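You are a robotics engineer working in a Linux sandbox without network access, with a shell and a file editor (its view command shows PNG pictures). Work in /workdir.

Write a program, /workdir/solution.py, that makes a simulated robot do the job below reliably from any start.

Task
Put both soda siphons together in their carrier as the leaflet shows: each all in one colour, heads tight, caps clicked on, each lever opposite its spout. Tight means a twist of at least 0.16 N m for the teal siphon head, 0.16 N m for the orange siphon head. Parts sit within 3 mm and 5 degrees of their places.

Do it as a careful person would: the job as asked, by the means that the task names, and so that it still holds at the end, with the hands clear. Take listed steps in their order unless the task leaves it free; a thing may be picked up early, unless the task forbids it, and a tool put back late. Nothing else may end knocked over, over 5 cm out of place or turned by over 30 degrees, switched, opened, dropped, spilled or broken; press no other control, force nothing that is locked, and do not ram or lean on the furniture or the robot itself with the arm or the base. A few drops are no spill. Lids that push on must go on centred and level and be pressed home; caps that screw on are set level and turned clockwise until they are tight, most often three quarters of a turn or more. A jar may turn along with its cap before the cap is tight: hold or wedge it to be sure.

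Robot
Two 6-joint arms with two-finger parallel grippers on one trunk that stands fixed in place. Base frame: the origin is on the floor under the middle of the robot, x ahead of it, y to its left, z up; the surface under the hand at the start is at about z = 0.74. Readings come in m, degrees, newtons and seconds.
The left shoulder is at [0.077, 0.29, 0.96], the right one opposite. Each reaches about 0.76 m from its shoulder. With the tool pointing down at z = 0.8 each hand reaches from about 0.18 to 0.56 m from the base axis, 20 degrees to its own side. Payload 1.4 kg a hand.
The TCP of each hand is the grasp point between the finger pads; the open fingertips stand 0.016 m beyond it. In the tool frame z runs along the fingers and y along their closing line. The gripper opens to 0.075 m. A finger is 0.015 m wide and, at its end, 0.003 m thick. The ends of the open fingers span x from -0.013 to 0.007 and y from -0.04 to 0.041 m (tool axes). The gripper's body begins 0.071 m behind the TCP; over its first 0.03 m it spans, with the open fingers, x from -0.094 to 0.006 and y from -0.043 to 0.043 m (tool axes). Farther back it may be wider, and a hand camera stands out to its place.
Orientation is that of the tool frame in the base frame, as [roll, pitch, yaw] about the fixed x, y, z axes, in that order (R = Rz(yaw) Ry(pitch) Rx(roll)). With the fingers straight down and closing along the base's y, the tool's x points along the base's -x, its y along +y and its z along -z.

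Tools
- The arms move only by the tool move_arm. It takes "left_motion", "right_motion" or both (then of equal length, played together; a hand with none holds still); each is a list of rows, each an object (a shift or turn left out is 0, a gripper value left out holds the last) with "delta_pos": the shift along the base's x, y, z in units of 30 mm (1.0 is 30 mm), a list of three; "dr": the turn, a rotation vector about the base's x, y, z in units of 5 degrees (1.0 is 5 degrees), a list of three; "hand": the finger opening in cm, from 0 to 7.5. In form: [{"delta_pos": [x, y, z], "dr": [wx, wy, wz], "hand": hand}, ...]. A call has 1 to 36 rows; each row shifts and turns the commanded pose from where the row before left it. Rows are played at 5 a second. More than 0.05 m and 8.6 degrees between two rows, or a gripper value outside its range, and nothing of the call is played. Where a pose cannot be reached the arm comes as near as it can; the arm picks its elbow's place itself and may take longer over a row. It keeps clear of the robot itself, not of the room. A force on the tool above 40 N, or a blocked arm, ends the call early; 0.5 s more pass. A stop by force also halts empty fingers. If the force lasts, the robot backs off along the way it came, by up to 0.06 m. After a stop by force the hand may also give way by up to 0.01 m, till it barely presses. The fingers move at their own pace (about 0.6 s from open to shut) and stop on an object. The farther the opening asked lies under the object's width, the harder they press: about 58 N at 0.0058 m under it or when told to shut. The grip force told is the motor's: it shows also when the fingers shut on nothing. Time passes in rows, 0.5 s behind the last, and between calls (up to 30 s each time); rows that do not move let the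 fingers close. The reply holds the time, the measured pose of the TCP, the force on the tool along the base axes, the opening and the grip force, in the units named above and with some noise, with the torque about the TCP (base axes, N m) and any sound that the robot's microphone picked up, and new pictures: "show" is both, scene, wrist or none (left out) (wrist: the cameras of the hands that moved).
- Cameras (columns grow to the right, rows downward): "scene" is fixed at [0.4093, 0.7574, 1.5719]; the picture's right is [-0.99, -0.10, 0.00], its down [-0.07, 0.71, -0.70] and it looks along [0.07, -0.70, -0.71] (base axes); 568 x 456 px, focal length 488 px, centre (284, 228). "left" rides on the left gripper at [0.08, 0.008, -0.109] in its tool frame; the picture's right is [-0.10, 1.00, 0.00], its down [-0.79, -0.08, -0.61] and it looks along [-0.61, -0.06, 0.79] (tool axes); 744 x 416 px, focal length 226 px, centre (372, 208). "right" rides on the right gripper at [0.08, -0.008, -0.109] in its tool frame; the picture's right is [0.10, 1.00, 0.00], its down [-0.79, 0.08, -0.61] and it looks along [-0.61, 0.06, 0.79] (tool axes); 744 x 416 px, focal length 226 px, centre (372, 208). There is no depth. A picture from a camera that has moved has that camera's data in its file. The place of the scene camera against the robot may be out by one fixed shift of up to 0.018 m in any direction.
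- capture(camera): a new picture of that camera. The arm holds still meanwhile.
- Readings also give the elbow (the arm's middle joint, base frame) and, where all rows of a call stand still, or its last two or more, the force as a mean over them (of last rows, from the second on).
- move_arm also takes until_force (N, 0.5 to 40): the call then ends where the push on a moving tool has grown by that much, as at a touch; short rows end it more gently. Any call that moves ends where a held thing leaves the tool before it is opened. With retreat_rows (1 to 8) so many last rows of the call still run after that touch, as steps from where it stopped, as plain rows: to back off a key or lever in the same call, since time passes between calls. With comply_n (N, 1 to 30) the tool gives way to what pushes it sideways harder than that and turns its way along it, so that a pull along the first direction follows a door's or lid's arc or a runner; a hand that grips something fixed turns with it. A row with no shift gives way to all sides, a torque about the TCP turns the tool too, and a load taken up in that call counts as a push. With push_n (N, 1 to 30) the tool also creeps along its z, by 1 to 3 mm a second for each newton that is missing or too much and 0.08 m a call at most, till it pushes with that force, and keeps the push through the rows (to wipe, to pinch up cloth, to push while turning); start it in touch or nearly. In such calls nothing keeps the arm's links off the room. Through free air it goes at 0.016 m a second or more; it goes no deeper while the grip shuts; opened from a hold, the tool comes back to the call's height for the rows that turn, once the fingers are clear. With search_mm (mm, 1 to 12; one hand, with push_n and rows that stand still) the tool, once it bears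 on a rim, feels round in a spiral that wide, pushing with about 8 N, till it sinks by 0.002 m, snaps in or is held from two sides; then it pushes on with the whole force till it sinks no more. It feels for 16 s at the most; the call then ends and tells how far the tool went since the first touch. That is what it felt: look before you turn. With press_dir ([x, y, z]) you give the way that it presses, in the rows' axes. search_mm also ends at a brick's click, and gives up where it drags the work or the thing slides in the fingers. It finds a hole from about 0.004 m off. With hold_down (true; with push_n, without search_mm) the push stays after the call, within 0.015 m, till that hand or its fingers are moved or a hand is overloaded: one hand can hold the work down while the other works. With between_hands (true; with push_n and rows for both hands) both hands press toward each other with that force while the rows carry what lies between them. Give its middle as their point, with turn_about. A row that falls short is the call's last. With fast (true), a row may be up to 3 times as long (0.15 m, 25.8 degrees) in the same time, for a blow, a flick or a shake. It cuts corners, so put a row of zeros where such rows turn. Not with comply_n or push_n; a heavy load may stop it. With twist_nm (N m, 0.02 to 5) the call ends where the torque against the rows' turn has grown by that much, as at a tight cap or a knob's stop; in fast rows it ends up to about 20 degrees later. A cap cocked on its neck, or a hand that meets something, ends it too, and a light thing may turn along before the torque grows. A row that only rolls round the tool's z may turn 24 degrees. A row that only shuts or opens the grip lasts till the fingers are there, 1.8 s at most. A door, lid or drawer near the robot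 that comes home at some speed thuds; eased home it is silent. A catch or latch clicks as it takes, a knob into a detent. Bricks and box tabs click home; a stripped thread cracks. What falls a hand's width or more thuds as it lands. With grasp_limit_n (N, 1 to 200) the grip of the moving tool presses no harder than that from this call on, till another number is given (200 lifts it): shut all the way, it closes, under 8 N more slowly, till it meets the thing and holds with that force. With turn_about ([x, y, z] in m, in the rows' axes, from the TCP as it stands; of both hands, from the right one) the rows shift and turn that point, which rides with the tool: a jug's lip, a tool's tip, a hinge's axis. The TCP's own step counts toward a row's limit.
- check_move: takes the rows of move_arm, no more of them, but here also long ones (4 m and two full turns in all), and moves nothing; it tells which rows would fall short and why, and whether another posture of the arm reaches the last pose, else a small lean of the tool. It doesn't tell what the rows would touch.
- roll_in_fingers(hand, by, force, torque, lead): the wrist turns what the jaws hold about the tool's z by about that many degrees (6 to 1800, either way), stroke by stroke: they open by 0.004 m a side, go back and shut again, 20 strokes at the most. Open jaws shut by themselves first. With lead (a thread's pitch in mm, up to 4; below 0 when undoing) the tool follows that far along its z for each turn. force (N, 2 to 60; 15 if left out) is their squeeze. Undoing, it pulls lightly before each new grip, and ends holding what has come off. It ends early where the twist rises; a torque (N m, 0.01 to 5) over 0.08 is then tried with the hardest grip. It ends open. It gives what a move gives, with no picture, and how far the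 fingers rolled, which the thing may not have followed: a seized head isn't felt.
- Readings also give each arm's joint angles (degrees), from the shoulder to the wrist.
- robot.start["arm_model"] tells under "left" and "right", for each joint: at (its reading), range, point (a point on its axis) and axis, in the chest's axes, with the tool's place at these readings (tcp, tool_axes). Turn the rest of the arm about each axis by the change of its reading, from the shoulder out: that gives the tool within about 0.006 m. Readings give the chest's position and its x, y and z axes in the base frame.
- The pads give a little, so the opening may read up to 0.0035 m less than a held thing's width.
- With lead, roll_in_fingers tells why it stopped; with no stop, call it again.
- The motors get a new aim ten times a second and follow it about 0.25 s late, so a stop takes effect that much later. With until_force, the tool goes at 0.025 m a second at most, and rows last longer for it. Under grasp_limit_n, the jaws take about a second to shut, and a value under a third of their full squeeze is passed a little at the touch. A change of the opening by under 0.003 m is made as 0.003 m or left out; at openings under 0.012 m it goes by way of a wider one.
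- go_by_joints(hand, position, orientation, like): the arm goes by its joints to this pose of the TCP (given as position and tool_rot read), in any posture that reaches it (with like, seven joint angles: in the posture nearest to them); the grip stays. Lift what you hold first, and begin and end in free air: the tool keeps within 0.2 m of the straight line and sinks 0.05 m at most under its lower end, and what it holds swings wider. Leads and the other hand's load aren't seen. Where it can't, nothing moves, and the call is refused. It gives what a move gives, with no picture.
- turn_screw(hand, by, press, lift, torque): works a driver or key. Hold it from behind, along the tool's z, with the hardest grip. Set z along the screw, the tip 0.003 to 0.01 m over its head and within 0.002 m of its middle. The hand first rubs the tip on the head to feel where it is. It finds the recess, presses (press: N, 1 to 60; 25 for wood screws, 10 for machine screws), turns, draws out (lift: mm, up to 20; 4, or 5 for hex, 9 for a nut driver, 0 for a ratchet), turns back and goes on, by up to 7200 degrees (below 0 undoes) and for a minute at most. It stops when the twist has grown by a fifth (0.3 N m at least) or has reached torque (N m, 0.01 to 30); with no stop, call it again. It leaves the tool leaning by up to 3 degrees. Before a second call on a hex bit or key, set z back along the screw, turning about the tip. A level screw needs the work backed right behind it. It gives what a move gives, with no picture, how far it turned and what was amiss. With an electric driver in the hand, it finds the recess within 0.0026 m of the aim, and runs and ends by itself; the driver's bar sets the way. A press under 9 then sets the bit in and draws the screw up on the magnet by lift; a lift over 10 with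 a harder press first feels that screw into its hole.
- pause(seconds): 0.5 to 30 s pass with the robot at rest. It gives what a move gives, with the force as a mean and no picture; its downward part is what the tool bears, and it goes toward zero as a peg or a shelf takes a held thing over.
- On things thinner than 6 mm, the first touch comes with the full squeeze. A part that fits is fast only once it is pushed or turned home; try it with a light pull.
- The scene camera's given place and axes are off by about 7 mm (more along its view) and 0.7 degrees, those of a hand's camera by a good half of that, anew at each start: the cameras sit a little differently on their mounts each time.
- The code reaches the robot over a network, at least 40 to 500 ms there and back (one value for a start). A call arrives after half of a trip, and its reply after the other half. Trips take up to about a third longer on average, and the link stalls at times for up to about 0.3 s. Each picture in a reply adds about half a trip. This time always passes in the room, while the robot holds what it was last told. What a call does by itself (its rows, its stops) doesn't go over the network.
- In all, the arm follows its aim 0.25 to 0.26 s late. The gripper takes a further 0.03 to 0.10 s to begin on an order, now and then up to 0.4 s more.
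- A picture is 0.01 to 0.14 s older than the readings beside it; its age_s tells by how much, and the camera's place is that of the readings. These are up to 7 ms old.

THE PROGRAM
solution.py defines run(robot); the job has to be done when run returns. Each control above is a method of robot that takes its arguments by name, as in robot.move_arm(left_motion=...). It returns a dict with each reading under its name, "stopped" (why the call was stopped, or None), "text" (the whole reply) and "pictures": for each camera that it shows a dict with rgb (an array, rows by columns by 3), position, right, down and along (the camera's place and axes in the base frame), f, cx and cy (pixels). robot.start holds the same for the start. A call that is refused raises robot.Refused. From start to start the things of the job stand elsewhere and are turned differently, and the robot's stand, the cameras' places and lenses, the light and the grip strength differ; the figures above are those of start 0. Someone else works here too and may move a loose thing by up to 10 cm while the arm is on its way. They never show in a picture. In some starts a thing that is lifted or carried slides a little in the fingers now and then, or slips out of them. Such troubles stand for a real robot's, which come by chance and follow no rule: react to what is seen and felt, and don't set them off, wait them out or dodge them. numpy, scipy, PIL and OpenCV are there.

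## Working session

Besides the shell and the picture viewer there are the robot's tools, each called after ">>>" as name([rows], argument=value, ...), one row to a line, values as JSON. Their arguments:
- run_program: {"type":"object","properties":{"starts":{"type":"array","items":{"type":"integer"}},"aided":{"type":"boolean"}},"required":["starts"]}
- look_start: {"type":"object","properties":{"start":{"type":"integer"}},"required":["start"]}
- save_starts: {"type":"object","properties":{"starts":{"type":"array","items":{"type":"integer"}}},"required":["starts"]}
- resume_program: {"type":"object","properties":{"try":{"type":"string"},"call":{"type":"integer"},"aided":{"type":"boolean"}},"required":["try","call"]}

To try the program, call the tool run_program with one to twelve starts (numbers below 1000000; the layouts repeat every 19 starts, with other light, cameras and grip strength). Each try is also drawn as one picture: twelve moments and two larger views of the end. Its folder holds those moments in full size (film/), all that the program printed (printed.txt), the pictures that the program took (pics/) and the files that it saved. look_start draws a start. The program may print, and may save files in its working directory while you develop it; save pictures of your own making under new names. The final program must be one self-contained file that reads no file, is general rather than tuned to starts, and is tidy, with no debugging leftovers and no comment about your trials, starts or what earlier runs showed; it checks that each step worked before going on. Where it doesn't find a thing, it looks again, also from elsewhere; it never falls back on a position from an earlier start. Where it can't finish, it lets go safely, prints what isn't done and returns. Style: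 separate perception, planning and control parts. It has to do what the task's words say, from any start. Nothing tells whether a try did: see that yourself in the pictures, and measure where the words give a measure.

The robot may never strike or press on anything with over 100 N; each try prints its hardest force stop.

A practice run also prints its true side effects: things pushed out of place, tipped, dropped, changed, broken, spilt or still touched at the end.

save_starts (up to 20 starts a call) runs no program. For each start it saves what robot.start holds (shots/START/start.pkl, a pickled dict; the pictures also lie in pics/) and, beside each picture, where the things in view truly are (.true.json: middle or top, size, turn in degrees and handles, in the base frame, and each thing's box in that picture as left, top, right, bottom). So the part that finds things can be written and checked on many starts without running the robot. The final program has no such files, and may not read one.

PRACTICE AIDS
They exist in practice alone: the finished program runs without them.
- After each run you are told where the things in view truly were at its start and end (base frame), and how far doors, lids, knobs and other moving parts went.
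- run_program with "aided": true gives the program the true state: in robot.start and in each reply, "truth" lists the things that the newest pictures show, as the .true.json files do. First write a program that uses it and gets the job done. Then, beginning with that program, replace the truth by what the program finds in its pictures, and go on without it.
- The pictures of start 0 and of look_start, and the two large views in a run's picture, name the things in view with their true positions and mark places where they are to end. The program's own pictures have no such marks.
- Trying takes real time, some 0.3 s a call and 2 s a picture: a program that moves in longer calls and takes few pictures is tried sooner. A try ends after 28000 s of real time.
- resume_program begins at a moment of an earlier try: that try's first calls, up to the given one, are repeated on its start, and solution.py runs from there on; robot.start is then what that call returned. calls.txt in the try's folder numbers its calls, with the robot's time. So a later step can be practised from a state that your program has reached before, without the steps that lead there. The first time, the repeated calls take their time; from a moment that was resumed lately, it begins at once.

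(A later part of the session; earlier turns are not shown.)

```bash
cd /workdir && cat src/control.py src/parts.py
```

```text
# ======================================================================================
# Control: one arm
# ======================================================================================

class Setback(Exception):
    """Something didn't go as planned; the step may be tried anew."""


def eased(rows):
    """Fractions of a way, row by row: speeding up over three rows, and slowing down over the last three."""
    middles = np.arange(rows) + 0.5
    speeds = np.minimum(np.minimum(middles, rows - middles), 3)
    return np.cumsum(speeds) / speeds.sum()


def row_lengths(postures):
    """How many rows of the longest kind each step between these postures would fill."""
    tools = forward(np.array(postures))
    steps = mismatch(tools[:-1], tools[1:])
    return np.maximum(norm(steps[:, :3], axis=1) / 0.046, norm(steps[:, 3:], axis=1) / (8 * DEG))


class Arm:
    """Drives an arm joint by joint. Each joint is a spring with dry friction, so its command has to lead it."""
    STIFFNESS = np.array([80, 80, 80, 10, 10, 10.0])
    FRICTION = np.array([[0.45, 0.47, 0.2, 0.58, 0.64, 0.68], [0, 0.11, 0.14, 0.41, 0.65, 0]]) * DEG  # unloaded, and for each N m
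    BREAKAWAY, KICK_GAIN = np.array([1.1, 1.1, 0.85, 0.75, 0.75, 0.7]), np.array([2.4, 1.8, 2.4, 2.4, 2.4, 2.4])
    SCATTER = np.array([0.05, 0.07, 0.17, 0.09, 0.05, 0.05]) * DEG  # of the smallest turns
    STRETCHED = 55 * DEG  # with its elbow straighter than this, the arm is hard to steer
    WAYS, SUBSETS = np.array([[1], [-1]]), np.array(list(itertools.product((0, 1), repeat=6)))[1:]

    def __init__(self, robot, world, hand):
        self.robot, self.world, self.hand = robot, world, hand
        self.leads, self.kicks = self.WAYS * np.ones(6), self.WAYS * self.BREAKAWAY  # for both ways, in units of the friction
        self.command, self.heard, self.shut, self.opening = hand.reading.copy(), '', False, hand.gap
        self.grip_gap = 0.0  # the fingers' gap when they were last shut
        self.clear_height = 0.0  # straight below this, the hand is down among things

    def friction(self, reading):
        return self.FRICTION[0] + self.FRICTION[1] * abs(weight_torques(reading))

    def yielding(self, force, reading=None):
        """How far the joints' commands must lie off for the tool to exert a force."""
        frames = self.hand.frames(self.hand.reading if reading is None else reading)
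        return joint_twists(frames, frames[6, :3, 3])[:3].T @ force / self.STIFFNESS

    @property
    def burden(self):
        load = self.world.load_of(self.hand)
        return UP * (0 if load is None else WEIGHTS[load.kind])

    @property
    def slack(self):
        """The commands' offset at which no joint creeps."""
        return self.leads.mean(0) * self.friction(self.hand.reading) + self.yielding(self.burden)

    def call(self, method, path=None, **arguments):
        try:
            reply = method(**arguments)
        except self.robot.Refused as refusal:
            raise Setback(f'a move of the {self.hand.name} was refused: {refusal}') from refusal
        self.world.clock = reply['clock']
        self.hand.follow(reply, path)
        self.world.other(self.hand).follow(reply)
        self.heard += ''.join(line for line in reply['text'].split('\n') if line.startswith('heard'))
        return reply

    def wait(self, seconds):
        return self.call(self.robot.pause, seconds=seconds)

    def reset_command(self):
        """Makes the robot's own command the pose at which the hand is; it drifts over many calls, and after a stop it isn't known."""
        reply, side = self.wait(0.5), self.hand.side
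        self.command, self.leads = self.hand.joints_in(reply), self.leads - self.leads.mean(0)
        self.call(self.robot.go_by_joints, hand=side, position=reply[f'{side}_position'], orientation=reply[f'{side}_tool_rot'],
                  like=reply[f'{side}_joint angles'])

    def play(self, rows, path=None, **options):
        reply = self.call(self.robot.move_arm, path, **{f'{self.hand.side}_motion': rows}, **options)
        if reply['stopped'] or 'out of reach' in reply['text']:
            for load in self.world.loads() if 'left the tool' in (reply['stopped'] or '') else ():
                load.lose()
            self.reset_command()
            raise Setback(reply['stopped'] or f"the {self.hand.name} can't reach there")
        return reply

    def send(self, commands, path, gap=None):
        """Plays joint commands as rows, split up where a row would be too long."""
        stations = [self.command]
        for command, length in zip(commands, row_lengths([self.command, *commands])):
            stations += list(np.linspace(stations[-1], command, 2 + int(length))[1:])
        for first in range(0, len(stations) - 1, 36):
            own = np.array(stations[first:first + 37])
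            steps = mismatch(forward(own[:-1]), forward(own[1:])) / six(0.03, 5 * DEG)
            rows = [{'delta_pos': step[:3].tolist(), 'dr': step[3:].tolist()} for step in steps]
            if gap is not None:
                rows[0]['hand'], self.shut, self.opening = float(np.clip(100 * gap, 0, 7.5)), False, gap
            reply = self.play(rows, path)
            self.command = own[-1]
        return reply

    def leading(self, path):
        """The commands that draw the joints along a path, the way each one turns at last, and how far."""
        if not np.isfinite(path).all():
            raise Setback(f"the {self.hand.name} can't reach there")
        start, burden = self.hand.reading, self.burden
        moving = np.ptp(np.vstack([start, path]), axis=0) > 0.3 * DEG
        commands, way, turned_at = [], np.zeros(6), start
        for k, q in enumerate(path):
            ahead = path[min(k + 2, len(path) - 1)] - (path[k - 1] if k else start)
            new_way = np.where(moving & (abs(ahead) > 0.1 * DEG), np.sign(ahead), way)
            kick, turned_at = 1 + 0.3 * (new_way != way), np.where(new_way != way, q, turned_at)
            way = new_way
            lead = self.leads.mean(0) + way * kick * (self.leads[0] - self.leads[1]) / 2
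            commands.append(np.where(moving, q, start) + lead * self.friction(q) + self.yielding(burden, q))
        return np.array(commands), way, abs(path[-1] - turned_at)

    def run(self, path, gap=None, free=True):
        """Follows joint readings row by row. In free air, what is left of the way corrects the leads."""
        commands, way, last_stretch = self.leading(path)
        self.send([*commands, commands[-1], commands[-1], np.where(way != 0, path[-1], self.hand.reading) + self.slack], path, gap)
        miss = path[-1] - self.hand.reading
        if free and abs(miss).max() > 4 * DEG:
            self.reset_command()
            raise Setback(f"the {self.hand.name} didn't get there")
        if free:
            self.leads += 0.25 * (miss / self.friction(path[-1])).clip(-0.6, 0.6) * (last_stretch > 2 * DEG) * (way == self.WAYS)

    def bear_down(self, path, pushes):
        """Follows joint readings while pushing down by so much in each row. Returns the torque about z at their end.

        The robot stops an arm that lags too far behind its command, sooner in a call's last row.
        """
        gives = np.array([self.yielding(-UP, q) for q in path])
        lags = np.array([row_lengths([q, q + give])[0] for q, give in zip(path, gives)])
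        pushes = np.minimum(pushes, np.append(np.full(len(path) - 1, 4.3), 2.0) / lags)
        reply = self.send(self.leading(path)[0] + gives * pushes[:, None], path)
        self.send([self.hand.reading + self.slack], [self.hand.reading])
        return reply[f'{self.hand.side}_wrist_torque'][2]

    def press(self, force):
        """Pushes down with about that force for a moment."""
        pushes = force * np.array([0.3, 0.6, 0.85, 1, 1, 1, 0.6, 0.25])
        self.bear_down(np.tile(self.hand.reading, (len(pushes), 1)), pushes)

    def follow_route(self, route, gap=None):
        path, self.clear_height = [self.hand.reading], 0.0
        for q in route:
            rows = 3 + int(max(10 * row_lengths(np.linspace(path[-1], q, 9)).max(), span(path[-1], q) / 0.04))
            path += list(path[-1] + np.outer(eased(rows), q - path[-1]))
        self.run(np.array(path[1:]), gap)

    def glide(self, tool, step=0.012, **options):
        """Moves the tool along a straight line, by about `step` in each row."""
        way = mismatch(self.hand.T, tool)
        rows = 2 + int(max(norm(way[:3]), 0.15 * norm(way[3:])) / step)
        self.run(self.hand.readings_for(between(self.hand.T, tool, eased(rows))), **options)

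    def pulse(self, turns):
        """Turns joints by about so much with one short kick, and learns how hard they need to be kicked."""
        start, ways, friction = self.hand.reading, np.sign(turns) == self.WAYS, self.friction(self.hand.reading)

        def strength(turned):
            return np.sign(turns) * self.KICK_GAIN * np.sqrt(np.maximum(turned * np.sign(turns), 0) / friction)

        for turns in np.outer(0.7 ** np.arange(8), turns):  # a kick that took two rows would carry much too far
            kicked = start + self.slack + friction * ((self.kicks * ways).sum(0) + strength(turns))
            if row_lengths([self.command, kicked])[0] < 1:
                break
        self.send([kicked, start + self.slack + turns], [start + turns])
        self.kicks = self.kicks + ways * np.clip(0.4 * (strength(turns) - strength(self.hand.reading - start)), -0.15, 0.15)
        self.kicks = self.WAYS * np.clip(self.WAYS * self.kicks, self.BREAKAWAY - 0.5, self.BREAKAWAY + 0.8)

    def error(self, tool, point, tolerance, axes=np.eye(3)):
        """What is left of the way to `tool` at a point that rides with it, and the joints' effects, in tolerances."""
        T = self.hand.T
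        weights = block_diag(axes.T, axes.T) / tolerance[:, None]
        miss = mismatch(pose(point), tool @ inverse(T) @ pose(point))
        return weights @ miss, weights @ joint_twists(self.hand.frames(self.hand.reading), point)

    def trim(self, tool, tolerance, point=None, axes=np.eye(3), pulses=12):
        """Nudges the tool to within a tolerance of a pose, each time with those joints that promise most."""
        held = np.zeros(3) if point is None else carry(inverse(self.hand.T), point)
        for _ in range(pulses):
            miss, J = self.error(tool, carry(self.hand.T, held), tolerance, axes)
            if abs(miss).max() < 1:
                return True
            effects, used = (J * J).sum(0), J.T * self.SUBSETS[..., None]
            options = np.linalg.solve(used @ used.transpose(0, 2, 1) + np.diag(0.1 * effects), used @ miss[:, None])[..., 0]
            left = norm(miss - options @ J.T, axis=1) ** 2 + (0.1 * options ** 2 + self.SUBSETS * self.SCATTER ** 2) @ effects
            turns = options[left.argmin()]
            if span(turns, 0) > 0.014:
                self.glide(tool)
            else:
                self.pulse(turns)
        return abs(self.error(tool, carry(self.hand.T, held), tolerance, axes)[0]).max() < 1

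    def fingers(self, gap, force=None):
        """Opens the fingers to a gap, or shuts them with a force."""
        self.shut, self.opening = force is not None, gap or self.opening
        self.play([{'hand': float(np.clip(100 * gap, 0, 7.5))}], **({'grasp_limit_n': force} if self.shut else {}))
        self.grip_gap = self.hand.gap

    def check_grip(self):
        load = self.world.load_of(self.hand)
        if load is not None and self.hand.gap < 0.4 * self.grip_gap:
            load.lose()
            raise Setback(f'the {load.name} has slipped out of the fingers')
# ======================================================================================
# Models: the parts and the robot
# ======================================================================================

POCKET_Y, POCKET_FLOOR, STAND_HOLE, STAND_FLOOR = 0.062, 0.012, 0.032, 0.008
PROFILES = {
    'bottle': [(0, 0), (35.2, 0), (37.9, 3), (37.9, 78), (37, 87), (34, 95), (28.5, 102), (20.7, 108), (15.8, 114), (15.8, 138),
               (14.7, 139), (14.7, 153.6), (14, 155), (9.2, 155), (9.2, 10), (0, 10)],
    'seal': [(4.5, 0), (7.5, 0), (8.7, 2), (8.7, 7), (13.5, 7), (13.5, 15), (5.8, 15), (4.5, 13.5)],
    'tube': [(0, 0), (4, 0), (4, 130), (9, 130), (9, 142), (0, 142)],
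    'head': [(15.4, 0), (20.6, 0), (20.6, 30.9), (17.7, 35.5), (16.6, 37.8), (16.6, 46.3), (12.6, 46.3), (12.6, 55.8), (6.5, 55.8),
             (6.5, 37), (15.4, 37)],
    'pin': [(0, 0), (5.2, 0), (5.8, 1.1), (5.8, 21.4), (7.8, 21.4), (7.8, 30.9), (7.4, 32), (0, 32)],
    'cap': [(13, 0), (16.8, 0), (16.8, 22.2), (11.9, 27.1), (0, 27.1), (0, 23), (13, 23)],
}
SPOUT = [(17, 0, 31.1), (33, 0, 33.4), (44.6, 0, 27.3), (48, 0, 16.2)]
LEVER = [(-13, 20.1), (-30.7, 21.1), (-45.5, 12.5)]
LEAFLET = (420, 297, 27)
# How a part can rest on the table, the usual way first: its lean from upright, and the turns about its own axis that go with it.
RESTS = {'carrier': [(0, None)], 'stand': [(0, None)], 'bottle': [(0, None), (90, [0])], 'seal': [(0, None), (180, None), (90, [0])],
         'tube': [(87.8, [0])], 'head': [(90, [75, -75]), (107, [69, -69]), (0, None)], 'pin': [(0, None), (180, None), (85, [0])],
         'cap': [(0, None), (180, None), (90, [105, -105, 15, -15])]}
ROUND = ('bottle', 'seal', 'tube', 'pin')
WEIGHTS = {'bottle': 1.0, 'seal': 0, 'tube': 0, 'head': 0.4, 'pin': 0.2, 'cap': 0.1}


def part_shape(kind, colour):
    """A part stands on z = 0; a head's spout points along x, and a cap's lever the other way."""
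    if kind == 'carrier':
        pockets = [Lathe(colour, [(0, 12), (39.4, 12), (39.4, 45), (0, 45)], shift(y=y)) for y in (POCKET_Y, -POCKET_Y)]
        return Shape([box(colour, (-55, 55), (-122, 122), (0, 45))], pockets)
    if kind == 'stand':
        return Shape([box(colour, (-55, 55), (-35, 35), (0, 8)), box(colour, (-55, 55), (-20, 20), (8, 58))])
    if kind == 'leaflet':
        w, h, lean = LEAFLET
        return Shape([box(colour, (0, 4), (-w / 2, w / 2), (0, h), turn('y', lean * DEG))])
    solids = [Lathe(colour, PROFILES[kind])]
    if kind == 'head':
        solids += [rod('steel', a, b, 3.7) for a, b in zip(SPOUT, SPOUT[1:])]
    if kind == 'cap':
        solids += [Hull('steel', [(x, y, z + t) for x, z in ends for y in (-5, 5) for t in (0, 3)]) for ends in zip(LEVER, LEVER[1:])]
    return Shape(solids)


def resting(shape, lean, spin=0.0):
    """The pose of a shape that rests on the table, with the middle of its axis over the origin."""
    T = turn('y', lean * DEG) @ turn('z', spin * DEG) @ shift(z=-shape.middle[2])
    return shift(z=TABLE - carry(T, shape.solids[0].skin)[:, 2].min()) @ T


# Cuts through a finger: z, the far edge's x, and the thickness at the near and the far edge.
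FINGER = [(16, -4.4, 2.2, 2.2), (12, -9.7, 3, 3), (-11, -27, 7.05, 4), (-27, -40, 13.7, 7), (-40, -57, 19, 12), (-51, -82, 23.5, 18)]
FINGER_NEAR = 6.2


def finger_shape(sign):
    cuts = [[(x, sign * y, z) for x, thick in ((FINGER_NEAR, near), (far_x, far)) for y in (0, thick)] for z, far_x, near, far in FINGER]
    return Shape([Hull('black', a + b) for a, b in zip(cuts, cuts[1:])] + [box('black', (-88, 6), (0, sign * 23.5), (-68, -51))])


FINGERS = {sign: finger_shape(sign) for sign in (1, -1)}
PALM = Shape([box('black', (-94, 6), (-46, 46), (-101, -62)), rod('black', (-44, 0, -200), (-44, 0, -101), 32)])
CAMERA_BODY = Shape([box('black', (-12, 12), (-15, 15), (-31, 0), shift(0.08, 0, -0.109) @ turn('y', -37.7 * DEG)),
                     rod('black', (-20, 0, -135), (88, 0, -125), 9)])
WALL = Shape([box('paint', (-400, 1200), (-200, -20), (600, 1600))])
# The arm's links as rods: the joint that carries one, its ends and its radius.
RODS = [(1, (0, 0, 20), (0, 0, 300), 48), (2, (-25, 0, 58), (245, 0, 60), 40), (3, (0, 0, -100), (0, 0, 30), 40),
        (3, (0, 0, -74), (85, 0, -74), 34)]
LINKS = [(joint, Shape([rod('black', a, b, radius)])) for joint, a, b, radius in RODS]
```

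```bash
cd /workdir && sed -n 236,262p src/job.py; echo ......; cat src/debug.py; cat e14.py; cat sub.py; cat build.py
```

```text
        hand, (force, squash, _) = leg.hand, HANDLING[part.kind]
        if not self.approach(part, leg):
            return self.rise(hand)
        for squeeze in ((7, 20) if part.kind == 'head' else (min(force, 7),)) if leg.makeshift else (force,):
            self.arms[hand].fingers(0, squeeze)
        if hand.gap < 2 * MM or not (leg.makeshift or -squash < hand.gap - leg.width < 2 * MM):
            part.lose()
            raise Setback(f'the fingers missed the {part.name}')
        held = inverse(hand.T) @ part.T
        if leg.makeshift:
            held = shift(y=-(held @ leg.grasp)[1, 3]) @ held
        else:
            nearest = held[:3, 3] - (held[:3, 3] @ held[:3, 2]) * held[:3, 2]
            squaring = np.cross(held[:3, 2], held[:3, 2] * (1, 0, 1))
            held = shift(y=-nearest[1]) @ about(nearest, displacement(six(0, squaring))) @ held
            if part.kind == 'cap' and leg.firm:
                held = held @ turn('z', wrap((heading(held[1]) - FLATS[0]) * len(FLATS)) / len(FLATS))
        part.reset(hand.T @ held, np.zeros(6), Thing.IN_GRIP, hand)
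        part.firm = leg.firm
        part.shake(3 if leg.makeshift else 1)
        if leg.makeshift:
            self.draw_in(hand, part)
        self.rise(hand)
        self.check_sight(hand, part)

    def draw_in(self, hand, part):
        """Draws a pinched part nearer, just above the table if there is room, so that it is easier to reach should it slip."""
......
# ---- development only
import pickle, time, traceback, sys, os, json
np.set_printoptions(precision=2, suppress=True, linewidth=200)
DEV = json.load(open('/workdir/dev.json'))
class Log:
    f = open('log.txt', 'w', buffering=1); data = open('log.pkl', 'wb'); calls = 0; clock = 0; depth = 0; worker = None; looks = 0; t0 = time.time()
def note(*a): print(f'{Log.calls:4d} {Log.clock:6.1f} ' + '  ' * Log.depth + ' '.join(str(x) for x in a), file=Log.f)
def record(*a): pickle.dump((Log.calls, *a), Log.data); Log.data.flush()
def mmdeg(v): return np.array2string(np.asarray(v) / six(MM, DEG), precision=1, floatmode='fixed')
def snapshot(k):
    w = k.world; frames = [w.cameras['scene'], *w.things, *w.hands.values()]
    return dict(x=w.belief.x.copy(), P=w.belief.P.copy(), balances=w.balances, edge=w.table_edge,
                things=[dict(local=t.local, parent=None if t.parent is None else frames.index(t.parent), found=t.found, missed=t.missed, upset=t.upset, firm=t.firm, play=t.play) for t in w.things],
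                steps=[(st.tries, {n: v for n, v in st.action.args[0].__dict__.items() if not isinstance(v, (Thing, Joint))}, w.things.index(getattr(st.action.args[0], 'part', w.carrier))) for st in getattr(k, 'all_steps', [])],
                cams={n: c.local for n, c in w.cameras.items()},
                hands={s: dict(reading=h.reading, causes=h.causes, gap=h.gap, last_way=h.last_way) for s, h in w.hands.items()},
                arms={h.side: {n: np.copy(v) if isinstance(v, np.ndarray) else v for n, v in a.__dict__.items() if n not in ('robot', 'world', 'hand')} for h, a in k.arms.items()})
def restore(k, s):
    w = k.world; frames = [w.cameras['scene'], *w.things, *w.hands.values()]
    w.belief.x, w.belief.P, w.balances = s['x'].copy(), s['P'].copy(), s['balances']
    w.table_edge = s.get('edge', -0.7)
    for t, d in zip(w.things, s['things']):
        t.__dict__.update(d); t.parent = None if d['parent'] is None else frames[d['parent']]
    for n, c in w.cameras.items(): c.local = s['cams'][n]
    for st, (tries, d, i) in zip(k.steps() if s.get('steps') else [], s.get('steps', [])):
        st.tries = tries; st.action.args[0].__dict__.update(d)
        if hasattr(st.action.args[0], 'part'): st.action.args[0].part = w.things[i]
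    for n, h in w.hands.items():
        h.__dict__.update(s['hands'][n]); k.arms[h].__dict__.update({a: b for a, b in s['arms'][n].items() if a != 'burden' and not (a in ('leads', 'kicks') and abs(b).max() < 0.2)})
def records(run):
    f = open(f'/workdir/runs/{run}/log.pkl', 'rb')
    while True:
        try: yield pickle.load(f)
        except Exception: return
class Spy:
    def __init__(s, robot): s.robot, s.start, s.Refused, s.truth = robot, robot.start, robot.Refused, None
    def __getattr__(s, name):
        def call(**k):
            if time.time() - Log.t0 > float(DEV.get('cap', 7000)) or time.process_time() > 900: note('TIMECAP'); raise SystemExit
            out = getattr(s.robot, name)(**k)
            Log.calls += 1; Log.clock = out.get('clock', Log.clock); s.truth = out.get('truth', s.truth)
            extra = [l for l in out['text'].split('\n') if l and not l.startswith(('left_', 'right_', 'chest', 'clock', 'left joints', 'right joints', 'stops so far'))]
            extra = [l for l in extra if not l.startswith('truth')]
            if extra and name != 'capture': note('  TEXT', extra)
            record('call', name, k, {n: v for n, v in out.items() if n != 'pictures'})
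            return out
        return call
def traced(cls, name, say=lambda *a, **k: '', after=None):
    f = getattr(cls, name)
    def g(*a, **k):
        s = say(*a, **k)
        if s is not None: note(name, s)
        Log.depth += s is not None
        try: r = f(*a, **k)
        except Setback as e:
            if not hasattr(e, 'told'): e.told = 1; note('SETBACK', e)
            raise
        finally: Log.depth -= s is not None
        if after: after(r, *a, **k)
        return r
    setattr(cls, name, g)
def legsay(k, part, leg): return f'{part.name} {leg.hand.side} lean {math.degrees(math.acos(-leg.grasp[2, 2])):.0f} at {leg.place[:3, 3]} q {np.round(leg.hand.readings_for(leg.tool) / DEG)}'
_view_of = World.view_of
def view_of(w, name, picture):
    v = _view_of(w, name, picture); v.picture = picture; return v
World.view_of = view_of
_track = World.track
def track(w, view):
    before = snapshot(Log.worker); c0 = view.camera.T; T0 = {t: inverse(c0) @ t.T for t in w.known()}
    r = _track(w, view)
    record('look', view.name, before, w.belief.x.copy(), {**view.picture, 'rgb': cv2.imencode('.png', view.picture['rgb'])[1]})
    c1 = view.camera.T
    jump = lambda t: norm(carry(T0[t], t.shape.middle) - carry(inverse(c1), t.middle)) / MM
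    note('look', view.name, 'cam', '%.1fmm %.2fdeg' % (norm(c1[:3, 3] - c0[:3, 3]) / MM, norm(rotation_vector(c1 @ inverse(c0))) / DEG),
         ' '.join(f'{t.colour[0]}{t.kind}:{s.length:.0f}/{10 * min(s.coloured, .94):.0f}{10 * min(s.edged, .94):.0f}' + (f'^{jump(t):.1f}' if jump(t) > 1 else '') for t, s in r.items() if s.length > 25),
         *[f'MISSED:{t.name}' for t in w.known() if t.missed])
    return r
World.track = track
_run, _pulse = Arm.run, Arm.pulse
def run_(a, path, *x, **k):
    q0 = a.hand.reading; leads = a.leads.copy(); _run(a, path, *x, **k)
    record('run', a.hand.side, q0, path, a.hand.reading, leads, a.burden[2])
    note('run', a.hand.side, len(path), 'rows miss', np.round((a.hand.reading - path[-1]) / DEG, 1), mmdeg(mismatch(forward(path[-1]), forward(a.hand.reading))))
def pulse_(a, turns):
    q0 = a.hand.reading; kicks = a.kicks.copy(); _pulse(a, turns)
    record('pulse', a.hand.side, q0, turns, a.hand.reading, kicks, a.leads.copy(), a.burden[2])
    if DEV.get('pulses'): note('pulse', turns / DEG, '->', (a.hand.reading - q0) / DEG)
Arm.run, Arm.pulse = run_, pulse_
_trim = Arm.trim
def trim_(a, tool, tolerance, point=None, axes=np.eye(3), **k):
    n = Log.calls; held = np.zeros(3) if point is None else carry(inverse(a.hand.T), point)
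    e = lambda: mmdeg(a.error(tool, carry(a.hand.T, held), tolerance, axes)[0] * tolerance)
    e0 = e(); r = _trim(a, tool, tolerance, point, axes, **k); note('trim', Log.calls - n, 'calls', e0, '->', e(), r); return r
Arm.trim = trim_
traced(Arm, 'fingers', lambda *a, **k: None, lambda r, a, *x, **k: note('fingers', x, f'{a.hand.gap / MM:.1f}'))
traced(Handler, 'take', legsay); traced(Handler, 'set_down', legsay); traced(Handler, 'recover'); traced(Handler, 'draw_in'); traced(Handler, 'put_aside'); traced(Handler, 'take_anyhow', lambda k, p: p.name)
traced(Scout, 'shows_in', lambda k, p, s, *a: f'{p.name} in {s.name}', lambda r, *a: note('shows', r))
traced(Scout, 'search', lambda k, t: t.name); traced(Scout, 'park', lambda k, h: h.side); traced(Scout, 'survey', after=lambda r, k: compare(k))
traced(Scout, 'watch', lambda k, h, *a, **kw: h.side, lambda r, k, h, p, **kw: note('watching', r, 'from', (h.camera.T[:3, 3] - p.mean(0)) / MM))
traced(Finder, 'candidates', lambda *a: None, lambda r, f, t, *a: note('find', t.name, [f'{a:.2f}/{math.degrees(angle_between(T[:3, 2], UP)):.0f}' for T, a, v in r], r[0][0][:3, 3] if r else None))
traced(Finder, 'streaks', lambda *a: None, lambda r, f, t, *a: note('streaks', f'{r[0][1]:.2f}', carry(r[0][0], t.shape.middle)))
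traced(Finder, 'trial', lambda *a: None, lambda r, f, t, T, v: note('trial', f'{r:.2f}', T[:3, 2]))
traced(Fitter, 'look_at_joint', lambda *a: None, lambda r, k, h, j, *a: note('OFFSET', mmdeg(j.offset()), '+-', mmdeg(j.part.doubt(j.base, j.part.T[:3, 3]))))
traced(Fitter, 'line_up', lambda k, h, j, *a: f'{h.side} q {np.round(h.reading / DEG)}')
traced(Fitter, 'enter', lambda *a: '', lambda r, k, h, j, *a: note('entered', mmdeg(j.offset())))
traced(Fitter, 'push_home', lambda *a: '', lambda r, k, h, j, *a: note('home', mmdeg(j.offset())))
traced(Fitter, 'confirm', lambda *a: '', lambda r, k, j, *a: note('confirmed', r, mmdeg(j.offset()), [(t['centre'], t['tilt'], t['yaw'], t['foot_top_z'][0]) for t in k.robot.truth or [] if t['name'].endswith(j.part.kind) and norm(np.array(t['centre'][:2]) - j.part.T[:2, 3]) < 0.045]))
traced(Assembler, 'stroke', lambda *a, **kw: None, lambda r, k, t, s, angle, push, **kw: note('STROKE', f'{angle / DEG:.0f} push {push} Mz {r:.2f} turned {t.turned / DEG:.0f} height {t.height() / MM:.1f} spin {heading(t.head.T[:2, 0]) / DEG:.0f}', yaws(k, t.head.colour)))
traced(Assembler, 'sweep_for', lambda *a: None, lambda s, *a: note('sweep', s.hand.side, s.first / DEG, s.last / DEG))
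_check_spin = Scout.check_spin
def check_spin(k, t, n, **kw):
    T = t.T; r = _check_spin(k, t, n, **kw); d = heading((inverse(T) @ t.T)[:2, 0]) / DEG
    note('RESPUN', t.name, round(d, 1), 'now', round((heading(t.T[:2, 0]) / DEG + 270) % 360 - 180, 1), r, yaws(k, t.colour))
    return r
Scout.check_spin = check_spin
def yaws(k, colour): return [(t['name'].split()[-1], t['yaw'], t['foot_top_z'][0]) for t in k.robot.truth or [] if t['name'].startswith(colour)]
def compare(k): note('FOUND', f'edge {k.world.table_edge:.3f} vs {k.world.carrier.T[1, 3] - 0.64:.3f}', *[f'{t.colour[0]}{t.kind}' + (np.array2string(t.middle[:2], precision=3) if t.found else '??') for t in k.world.things])
_steps = Assembler.steps
def steps_(k):
    if not hasattr(k, 'all_steps'): k.all_steps = _steps(k)
    return k.all_steps
Assembler.steps = steps_
_attempt = Assembler.attempt
def attempt_(k, action, recovering):
    f = getattr(action, 'func', action); a = getattr(action, 'args', ()); what = a and (getattr(a[0], 'part', None) or a[0].head)
    name = f.__name__ + (' ' + what.name if what else '')
    if f.__name__ == 'g': name = 'survey'
    if name in ('survey', 'clear_the_way') and DEV.get('resume'): return True
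    record('step', name, snapshot(k)); note('STEP', name)
    if DEV.get('stop') and DEV['stop'].replace('_', ' ') in name: raise SystemExit
    def action(action=action):
        try: action()
        except ValueError: note('VALUEERROR', traceback.format_exc()); raise
    Log.depth = 1; r = _attempt(k, action, recovering); Log.depth = 0; Log.last = name
    Log.setbacks = getattr(Log, 'setbacks', 0) + (not r)
    if Log.setbacks >= int(DEV.get('setbacks', 99)): raise SystemExit
    return r
Assembler.attempt = attempt_
START = os.getcwd().split('start')[-1]
def wanted(option, kind): return f'{START}:{kind}' in DEV.get(option, '').split(',')
_take = Handler.take
def take_(k, part, leg):
    _take(k, part, leg)
    if part.parent not in k.arms: return
    if wanted('spin', part.kind) and not hasattr(Log, 'spun'):
        Log.spun = True; note('SPINNING'); part.put(part.T @ turn('z', 14 * DEG), part.parent)
    if wanted('drop', part.kind) and not hasattr(Log, 'dropped' + part.kind):
        setattr(Log, 'dropped' + part.kind, 1); arm, hand = k.arms[leg.hand], leg.hand; gap = arm.grip_gap; note('DROPPING', part.name)
        if part.kind == 'tube': arm.glide(shift(-0.02, 0.09 * np.sign(hand.T[1, 3] - k.world.carrier.T[1, 3])) @ hand.T)
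        else: arm.glide(shift(z=0.03) @ hand.T)
        arm.fingers(hand.gap + 0.01); arm.fingers(0, 20); arm.grip_gap = gap; arm.check_grip()
Handler.take = take_
_init = Scout.__init__
def init_(k, robot):
    Log.worker = k; _init(k, robot)
Scout.__init__ = init_
def resumed(robot):
    """The assembler as it was at that call of that run."""
    name, call = DEV['resume'].split(':'); call = int(call); start = snap = None
    for r in records(name):
        if r[1] == 'start': start = r[2]
        if r[0] <= call and r[1] in ('look', 'step', 'mark'): snap = r[3] if r[1] == 'look' else r[-1]; at = r[0]
    now, robot.start = robot.start, start; record('start', start)
    k = Assembler(robot); restore(k, snap); Log.calls, Log.clock = call, now['clock']; robot.truth = now.get('truth')
    note('RESUMED', name, call, 'snapshot of', at, [np.round((h.joints_in(now) - h.reading) / DEG, 1) for h in k.arms])
    return k
def mark(k, label=''): note('MARK', label); record('mark', label, snapshot(k))
def truth(k, *names):
    for t in k.robot.truth or []:
        if any(n in t['name'] for n in names): note('TRUTH', t['name'], t['centre'], 'yaw', t['yaw'], 'tilt', t['tilt'], t['foot_top_z'], {n: v for n, v in t.items() if n not in ('name', 'centre', 'yaw', 'tilt', 'foot_top_z', 'size')})
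_main = run
def run(robot):
    t0 = time.time(); robot = Spy(robot); note('BEGIN', time.strftime('%X'), os.getcwd(), 'layout', int(START) % 19 if START.isdigit() else START)
    try:
        if DEV.get('resume'): k = resumed(robot)
        else: record('start', robot.start); k = None
        if DEV.get('script'): exec(open('/workdir/' + DEV['script']).read(), globals()); script(k or Assembler(robot))
        elif k: k.work()
        else: _main(robot)
    except SystemExit: pass
    except Exception:
        s = traceback.format_exc(); note(s); print(s[-200:])
    note('END', time.strftime('%X'))
    print(f'{getattr(Log, "last", 0)}: {Log.calls} calls, {Log.clock:.0f} s, real {time.time() - t0:.0f} s, cpu {time.process_time():.0f} s, {__import__("resource").getrusage(0).ru_maxrss // 1024} MB')
def script(k):
    """takes of far and awkward parts"""
    k.attempt(k.survey,False);w=k.world;ok=True
    siphons=[(part.shape, w.carrier.T @ shift(0, y, POCKET_FLOOR + z), 0) for y in (POCKET_Y, -POCKET_Y) for part, z in ((w.bottles[0], 0), (w.heads[0], Thread.SEAT))]
    for part in (*w.heads,*w.pins,*w.caps):
        if part.middle[0]<0.63: continue
        leg=any_take(w,part)
        if leg is None: note('NOLEG',part.name);continue
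        if not leg.makeshift and leg.hand.readings_for(leg.tool)[2]>48*DEG: continue
        for n in range(3):
            def move():
                k.review([part])
                if part.kind=='cap' and abs(part.T[2,2])>0.5: k.read_spin(part)
                for _ in range(2):
                    if part.parent not in k.arms: k.take_anyhow(part)
                truth(k,part.kind)
                k.put_aside(part);truth(k,part.kind)
            ok=k.attempt(move,not ok)
            if ok: break
import os
os.chdir('/workdir')
def sub(fn,a,b,cnt=1):
    fn=fn if '/' in fn else f'src/{fn}.py'
    s=open(fn).read()
    assert a in s,(fn,a)
    open(fn,'w').write(s.replace(a,b,cnt))
def span_sub(fn,a,b,new):
    """replace from the start of a up to (not including) b"""
    fn=fn if '/' in fn else f'src/{fn}.py'
    s=open(fn).read();i=s.index(a);j=len(s) if b is None else s.index(b,i+1)
    open(fn,'w').write(s[:i]+new+s[j:])
import sys,json
N='geometry shapes parts view world find plan control job'.split()
final=sys.argv[1:]==['final']
if not final:
    N.append('debug');json.dump({a.split('=')[0]:a.split('=')[1] for a in sys.argv[1:]},open('/workdir/dev.json','w'))
open('/workdir/solution.py','w').write('\n\n'.join(open(f'/workdir/src/{n}.py').read() for n in N))
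```

```bash
cd /workdir && cat t81.py t16.py; cat src/find.py
```

```text
exec(open('/workdir/t16.py').read().split('if __na'+'me__')[0])
for k,kind,i in ((3,'head',1),(8,'head',1),(13,'head',1),(14,'cap',1),(16,'cap',1),(18,'pin',0)):
    if sys.argv[1:] and str(k) not in sys.argv[1:]: continue
    w=load(k);part=getattr(w,kind+'s')[i];t0=time.time()
    leg=any_take(w,part)
    if leg:
        a,b,sk=pinches(part,leg.tool[None]);q=leg.hand.readings_for(leg.tool)
        ob=in_the_way(w,leg.hand,part)
        print(k,part.name,f'{time.time()-t0:.0f}s',leg.makeshift,leg.hand.side,f'w {leg.width/MM:.1f} tilt {angle_between(leg.tool[:3,2],-UP)/DEG:.0f} slant {leg.tool[2,1]:.2f}',np.round(q/DEG),'skews',np.round(sk[:,0]/DEG),'ends',np.round(carry(inverse(part.T),a[0])/MM),np.round(carry(inverse(part.T),b[0])/MM),
          f'awk {awkwardness(leg.hand,leg.tool[None],PINCH_RISE)[0]:.1f} room {clearance(leg.hand,q[None],leg.gap,ob)[0]/MM:.1f} crowd {leg.crowding(part,ob):.1f} cost {rate_pinches(leg.hand,part,leg.tool[None],ob)[2][0]:.1f}',flush=True)
    else: print(k,'NONE')
exec(open('/workdir/dev.py').read())
SEAT={'seal':(.148,.035),'tube':(.033,.155),'head':(.145,.05),'pin':(.181,.045),'cap':(.1913,.05)}
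def load(k):
    st=pickle.load(open(f'shots/{k}/start.pkl','rb'));TR={}
    for n in('scene','left','right'):
        for t in json.load(open(f'shots/{k}/pics/000_{n}.true.json'))['things']: TR[t['name'],tuple(t['centre'])]=t
    w=World(st);seed(w,TR.values())
    w.table_edge=(w.carrier.T[1,3] if w.carrier.found else -0.13)-0.64
    if not w.leaflet.found:
        V=[w.view_of(n,st['pictures'][n]) for n in w.cameras]
        for v in V: w.remember(v)
        w.leaflet.reset(Finder(w,V).leaflet_pose(),np.zeros(6),Thing.SLIDES)
    return w
def upto(k,kind,idx):
    w=load(k)
    for group in (w.bottles,w.seals,w.tubes,w.heads,w.pins,w.caps):
        if group[0].kind in('seal','tube','pin'): group.sort(key=lambda t:-t.T[1,3])
        for i,part in enumerate(group):
            B=w.carrier.T@shift(0,POCKET_Y*(1-2*i),POCKET_FLOOR);h,rise=SEAT.get(part.kind,(0,.063));G=B@shift(z=h)@turn('z',math.pi)
            if (part.kind,i)==(kind,idx): return w,part,(G[None] if part.kind=='cap' else G@turn('z',SPINS)),rise
            part.reset(G,np.zeros(6),Thing.SLIDES)
def why(T,station,n=6):
    w=T.world;E=np.nonzero(T.station==station)[0];print('  station',station,len(E),'edges');res=[]
    for e in E[np.argsort(T.cost[E])][:150]:
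        leg=T.leg(e);R=leg.hand.readings_for(shift(z=np.linspace(0.004,leg.rise,4))@leg.tool)
        c={t.name:clearance(leg.hand,R,leg.width+OPENING,[(t.shape,t.T,0.01 if t is w.leaflet else 0)]).min() for t in w.known() if t is not T.part}
        c['room']=clearance(leg.hand,R,leg.width+OPENING,[]).min()-1e-6;c['self']=clearance(leg.hand,R,leg.width+OPENING,[(T.part.shape,leg.place,-0.003)]).min()
        m=min(c,key=c.get);res.append((c[m],m,leg))
    for c,m,leg in sorted(res,key=lambda r:-r[0])[:n]: print(f'    {c/MM:.1f} {m}',leg.hand.side,f'lean {math.degrees(math.acos(-leg.grasp[2,2])):.0f} tilt {angle_between(leg.tool[:3,2],-UP)/DEG:.0f} bearing {heading(leg.tool[:2,2])/DEG:.0f}',np.round(leg.hand.readings_for(leg.tool)/DEG))
if __name__=='__main__':
  for k,kind,i,s in ((3,'cap',1,1),(10,'cap',0,1),(3,'head',1,0),(13,'head',1,0),(14,'cap',1,0),(5,'cap',0,0),(8,'head',1,0),(18,'pin',0,0)):
    w,part,goals,rise=upto(k,kind,i)
    print(k,part.name,np.round(part.middle,3),'axis',part.T[:3,2],'x',part.T[:3,0],'carrier',w.carrier.T[:2,3],'leaflet',w.leaflet.T[:2,3],heading(w.leaflet.T[:2,0])/DEG)
    why(Transfer(w,part,goals,(0.045,rise)),s,4)
# ======================================================================================
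# Perception: finding things
# ======================================================================================

TABLE_X, TABLE_WIDTH = (0.17, 0.95), 1.33
HIGHLIGHT = cv2.getStructuringElement(cv2.MORPH_ELLIPSE, (27, 27))  # gaps in a glossy thing's colour, at the scale of matching


class Finder:
    """Looks for things on the table in some views, wherever nothing else is known to be."""
    CLEAR_SPIN, NUDGES = 15, np.arange(-3.75, 4, 0.5) * DEG

    def __init__(self, world, views):
        self.world, self.views = world, views
        for view in views:
            view.T = view.camera.T

    def uncovered(self, view, thing):
        """255 where the picture shows neither the robot nor another known thing."""
        cover = view.robot_cover.copy()
        for other in self.world.things:
            if other.rides_on(thing) and other.colour not in GREYS:
                cover[view.masks[other.colour] > 127] = 255
            elif other in self.world.known() and other not in (thing, self.world.leaflet):
                view.paint(cover, other.shape.solids, other.T)
        return 255 - cv2.dilate(cover, np.ones((3, 3), np.uint8))

    @staticmethod
    def match(view, free, thing, T, slack):
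        """Slides the silhouette up to `slack` pixels over its colour: the best score, the share in view, the slide."""
        pixels, depths = view.project(carry(T, thing.shape.skin[::7]))
        if not view.shows(pixels, depths).any() or depths.min() < 0.03:
            return 0.0, 0.0, np.zeros(2)
        extent = np.ptp(pixels, axis=0)
        scale = min(3.0, 44 / extent.max())
        corner, size = pixels.min(0) - 6 / scale, (extent * scale).astype(int) + 13
        inside = np.zeros(size[::-1], np.uint8)
        view.paint(inside, [s for s in thing.shape.solids if s.colour == thing.colour], T, corner, scale, 1)
        ring = cv2.dilate(inside, np.ones((7, 7), np.uint8)) - inside
        pad = int(slack * scale) + 1
        warp = np.column_stack([np.eye(2) * scale, (0.5 - corner) * scale - 0.5 + pad])
        mask, free = (cv2.warpAffine(image, warp, tuple(size + 2 * pad)) / np.float32(255) for image in (view.masks[thing.colour], free))
        mask = (mask + cv2.morphologyEx(mask, cv2.MORPH_CLOSE, HIGHLIGHT) * 3) / 4
        seen = cv2.matchTemplate(free, inside.astype(np.float32), cv2.TM_CCORR)
        scores = cv2.matchTemplate(mask * free, (2.0 * inside - 0.8 * ring).astype(np.float32), cv2.TM_CCORR) - seen
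        best, area = np.unravel_index(scores.argmax(), scores.shape), max(1, inside.sum())
        weight = min(1.0, math.sqrt(area) / scale / 20)
        return weight * scores[best] / area, weight * seen[best] / area, (np.array(best[::-1]) - pad) / scale

    def possible(self, view, point):
        leaflet = self.world.leaflet
        back = inverse(leaflet.T)
        return (TABLE_X[0] < point[0] < TABLE_X[1] and -0.06 < point[1] - self.world.table_edge < TABLE_WIDTH
                and not (leaflet.found and leaflet.shape.hides(carry(back, [point]), carry(back, view.T[:3, 3]))[0]))

    def guesses(self, view, free, thing, near):
        """For each patch of the thing's colour and each way to rest, the poses that fit the patch best."""
        patches = cv2.morphologyEx((view.masks[thing.colour] & free > 127).astype(np.uint8), cv2.MORPH_CLOSE, np.ones((3, 3), np.uint8))
        _, _, stats, middles = cv2.connectedComponentsWithStats(patches)
        for (_, _, width, height, area), pixel in zip(stats[1:], middles[1:]):
            for lean, spins in RESTS[thing.kind][:None if thing.upset else 1]:
                rest = resting(thing.shape, lean, spins[0] if spins else 0)
                spot = view.at_height(pixel, carry(rest, thing.shape.middle)[2])
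                span = np.ptp(thing.shape.solids[0].skin, axis=0).mean() * view.f / view.project(spot)[1]
                if area < max(8, 0.1 * span ** 2) or not self.possible(view, spot) or near and norm(spot[:2] - near[0][:2]) > near[1]:
                    continue
                trials = []
                for yaw in range(0, 360, 15) if spins else range(0, 180, 6) if thing.kind in ('carrier', 'stand') else [0]:
                    T = shift(*spot[:2]) @ turn('z', yaw * DEG) @ rest
                    score, _, slide = self.match(view, free, thing, T, max(width, height, span) / 2)
                    trials.append((score, pose(view.at_height(pixel + slide, spot[2]) - spot) @ T))
                trials.sort(key=lambda trial: -trial[0])
                yield from (T for score, T in trials[:4] if score > 0.03)

    def agreement(self, frees, thing, T):
        """How well all the views bear out a pose, from -1 to 1."""
        results = [self.match(view, free, thing, T, 1.5 + 2 * MM * view.f / norm(T[:3, 3] - view.T[:3, 3]))
                   for view, free in zip(self.views, frees)]
        return sum(result[0] for result in results) / (0.3 + sum(result[1] for result in results))

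    def candidates(self, thing, near):
        """Poses on the table that differ in place or in how the axis points, the best supported first: each with its agreement and its view."""
        frees = [self.uncovered(view, thing) for view in self.views]
        guesses = [(T, self.agreement(frees, thing, T), view) for view, free in zip(self.views, frees) for T in self.guesses(view, free, thing, near)]
        chosen = []
        for guess in sorted(guesses, key=lambda guess: -guess[1]):
            if all(angle_between(guess[0][:3, 2], T[:3, 2]) > 12 * DEG or norm((guess[0] - T)[:2, 3]) > 0.015 for T, _, _ in chosen):
                chosen.append(guess)
        return [guess for guess in chosen[:16] if guess[1] > 0.6 * chosen[0][1]]

    def streaks(self, tube, near):
        """The same for a lying tube. It has the table's colour, but shows as a light streak where the views are laid flat on the table."""
        cell, leaflet, total, weights = 2 * MM, self.world.leaflet, 0, 1
        grid = np.stack(np.broadcast_arrays(np.arange(*TABLE_X, cell)[:, None], self.world.table_edge + np.arange(0, TABLE_WIDTH, cell),
                                            TABLE + 6 * MM), -1)
        for view in self.views:
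            free, (pixels, depths) = self.uncovered(view, tube), view.project(grid)
            view.paint(free, leaflet.shape.solids, about(leaflet.middle, np.diag([1.15, 1.15, 1.15, 1])) @ leaflet.T, value=0)
            seen = view.shows(pixels, depths) * (sample(free, pixels) > 127) * np.minimum(cell * view.f / np.maximum(depths, 0.02), 1)
            lighter = cv2.morphologyEx(sample(view.light, pixels), cv2.MORPH_TOPHAT, cv2.getStructuringElement(cv2.MORPH_ELLIPSE, (11, 11)))
            total, weights = total + seen * np.minimum(lighter / 20, 1), weights + seen
        behind, aside, _ = np.moveaxis(carry(inverse(leaflet.T), grid), -1, 0)
        allowed = (grid[..., 0] > TABLE_X[0] + 0.05) & ((behind < -0.02) | (abs(aside) > LEAFLET[1] * MM))
        if near:
            allowed &= norm((grid - near[0])[..., :2], axis=2) < near[1] + tube.shape.radius
        offsets, best = (np.indices((75, 75)) - 37) * cell, []
        for yaw in np.arange(0, 180, 3) * DEG:
            lengthwise, across = abs(np.tensordot(turn('z', -yaw)[:2, :2], offsets, 1))
            core, flanks = ((lengthwise < tube.shape.middle[2]) & (abs(across - middle) < 3 * MM) for middle in (0, 13 * MM))
            scores = cv2.filter2D(total / weights, -1, core / core.sum() - flanks / flanks.sum()) * allowed
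            best.append((scores.max(), yaw, *grid.reshape(-1, 3)[scores.argmax(), :2]))
        score, yaw, x, y = max(best)
        rest = resting(tube.shape, RESTS['tube'][0][0])
        return [(shift(x, y) @ turn('z', yaw + flip) @ shift(slide) @ rest, score - 0.12, self.views[-1])
                for slide in np.array([0, 7, -7, 14, -14, 21, -21]) * MM for flip in (0, math.pi)]

    def place(self, thing, T, view):
        turns = (0.2 if thing.kind == 'tube' else 1) * np.array([2 * DEG, 8 * DEG])
        spread = six((6 * MM, 6 * MM, 0), (0, 0, turns[1])) + (abs(T[2, 2]) < 0.5) * six(0.2 * MM, turns[0])
        thing.reset(T, spread, Thing.SLIDES, camera=view.camera)

    def trial(self, thing, T, view):
        """The share of the thing's edges that the views show once it is fitted from this pose."""
        belief, edges = self.world.belief, np.array([0.0, 10.0])
        x, P = belief.x.copy(), belief.P.copy()
        self.place(thing, T, view)
        views = sorted(self.views, key=lambda other: norm(T[:3, 3] - other.T[:3, 3]) / other.f)[:4]
        for other in views:
            self.world.fit(other, [thing])
        for other in views:
            for sighting in self.world.fit(other, [thing]).values():
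                edges += sighting.outline.spacing * np.array([np.sum(sighting.clear / (1 + (sighting.misses / 0.7) ** 2)), len(sighting.outline)])
        belief.x, belief.P, thing.found = x, P, False
        for other in views:
            other.T = other.camera.T
        return edges[0] / edges[1]

    def find(self, thing, near=None):
        """Puts a thing where the views show it. If they only hint at a place, that is returned; `near` is a point and a radius."""
        thing.found = False
        candidates = (self.streaks if thing.kind == 'tube' else self.candidates)(thing, near)
        good = [(self.with_spin(thing, T), view) for T, agreement, view in candidates if agreement > (0.15 if thing.kind == 'pin' else 0.25)]
        if good:
            small = thing.upset or thing.shape.radius < 0.06
            self.place(thing, *(max(good, key=lambda guess: self.trial(thing, *guess)) if small and len(good) > 1 else good[0]))
        return [carry(T, thing.shape.middle) for T, agreement, _ in candidates[:not good] if agreement > 0.05]

    def spin_scores(self, thing, T, spins):
        """How well the spout or lever lies on edges in the pictures at each of these turns about the axis, and at nudges from it."""
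        metal, body = Shape(thing.shape.solids[1:]), Shape(thing.shape.solids[:1])
        others = [(other.shape, other.T, 0) for other in self.world.known() if other is not thing]
        scores, offsets, poses = np.zeros((len(spins), len(self.NUDGES))), np.arange(-7, 7.1, 0.5), T @ turn('z', spins)
        for view in self.views:
            outlines = [Outline(view, metal, spun, 50) for spun in poses]
            drop_hidden(view, outlines, [(body, T, 0), *others, *view.robot_bodies])
            for row, outline, spun in zip(scores, outlines, poses):
                outline.keep(outline.rim | (thing.kind == 'cap'))
                if len(outline):
                    moves = np.outer(outline.slopes(view, spun)[1] @ adjoint(T)[:, 5], self.NUDGES).clip(-5, 5)
                    places = np.stack(np.broadcast_arrays(2 * (moves - offsets[0]), np.arange(len(outline))[:, None]), -1)
                    row += outline.spacing * (sample(outline.ridges(view, offsets), places) - 0.2).sum(0)
        return scores

    def spin_error(self, thing):
        """By how much a head or cap is turned about its own axis from where it is believed to be, and whether that shows clearly."""
        spins = np.arange(-176, 180, 8) * DEG
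        scores, errors = self.spin_scores(thing, thing.T, spins).ravel(), np.add.outer(spins, self.NUDGES).ravel()
        merits = scores - np.minimum((errors / (2 * DEG)) ** 2, self.CLEAR_SPIN) - abs(errors)
        weights = np.exp((merits - merits.max()) / 3) * (abs(errors - errors[merits.argmax()]) < 10 * DEG)
        error = np.average(errors, weights=weights)
        return error, scores[merits.argmax()] > self.CLEAR_SPIN and np.average((errors - error) ** 2, weights=weights) < (0.7 * DEG) ** 2

    def with_spin(self, thing, T):
        """Completes a pose that was found by colour alone; of two ways round, a fixture keeps the nearer."""
        if thing.kind in ('carrier', 'stand'):
            return T @ turn('z', math.pi * (T[:3, 0] @ thing.T[:3, 0] < 0))
        if thing.kind in ROUND:
            return T
        spins = np.arange(0, 360, 8) * DEG
        if abs(T[2, 2]) < 0.5:
            lean = angle_between(T[:3, 2], UP) / DEG
            spins = np.array(min(RESTS[thing.kind], key=lambda rest: abs(rest[0] - lean))[1]) * DEG
            T = T @ turn('z', math.pi - heading(T[2, :2] * [1, -1]))
        return T @ turn('z', spins[self.spin_scores(thing, T, spins).max(1).argmax()])

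    def leaflet_pose(self):
        """The pose at which the leaflet's rim has light paper inside and something darker outside."""
        width, height, lean = LEAFLET
        t = np.linspace(0.03, 0.97, 10)[:, None]
        corners = np.array([(0, -width / 2, 0), (0, -width / 2, height), (0, width / 2, height), (0, width / 2, 0)]) * MM
        sides = list(zip(corners, np.roll(corners, -1, 0)))
        rim = np.vstack([a + t * (b - a) for a, b in sides])
        outward = np.repeat([unit(np.cross(b - a, (-1, 0, 0))) for a, b in sides], len(t), 0)
        best, spans = np.array([0.75, 0, 0]), np.array([0.2, 0.5, 40 * DEG])
        for step in (0.02, 0.008, 0.003):
            trials = best + np.array(list(itertools.product(*(np.arange(-s, s + 1e-6, d) for s, d in zip(spans, np.array([1, 1, 4]) * step)))))
            poses = shift(trials[:, 0], trials[:, 1], TABLE) @ turn('z', trials[:, 2]) @ turn('y', lean * DEG)
            scores = np.zeros(len(trials))
            for view in self.views:
                light = cv2.GaussianBlur(view.light, (0, 0), 1.5)
                (inner, depths), (outer, _) = (view.project(carry(poses, rim + sign * step * outward)) for sign in (-0.7, 0.7))
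                clear = view.shows(inner, depths) & view.shows(outer, depths) & (sample(view.robot_cover, outer) == 0)
                inner, outer = sample(light, inner), sample(light, outer)
                scores += (clear * (inner > 110) * (np.clip((inner - outer) / 35, -1, 1) - 0.3)).sum(1) - 0.3 * (clear * (inner <= 110)).sum(1)
            best, spans = trials[scores.argmax()], np.array([2, 2, 8]) * step
        return shift(best[0], best[1], TABLE) @ turn('z', best[2])

    def table_edge(self):
        """The y at which the light table gives way to the dark wall, or None if that isn't in view."""
        ys, xs = np.arange(-0.95, -0.4, 0.004), np.arange(0.26, 0.85, 0.02)
        scores = np.zeros(len(ys))
        for view in self.views:
            strips = np.stack(np.broadcast_arrays(xs, np.append(ys + 0.015, ys - 0.015)[:, None], TABLE), -1)
            pixels, depths = view.project(strips)
            clear = np.logical_and(*np.split(view.shows(pixels, depths) & (sample(view.robot_cover, pixels) == 0), 2))
            inner, outer = np.split(sample(view.rgb, pixels).mean(-1), 2)
            scores += (clear * np.clip((inner - outer) / (inner + 1), -0.4, 0.4)).sum(1) / (0.2 + abs(view.T[1, 3] + 0.6))
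        return ys[scores.argmax()] if scores.max() > 3 else None
```

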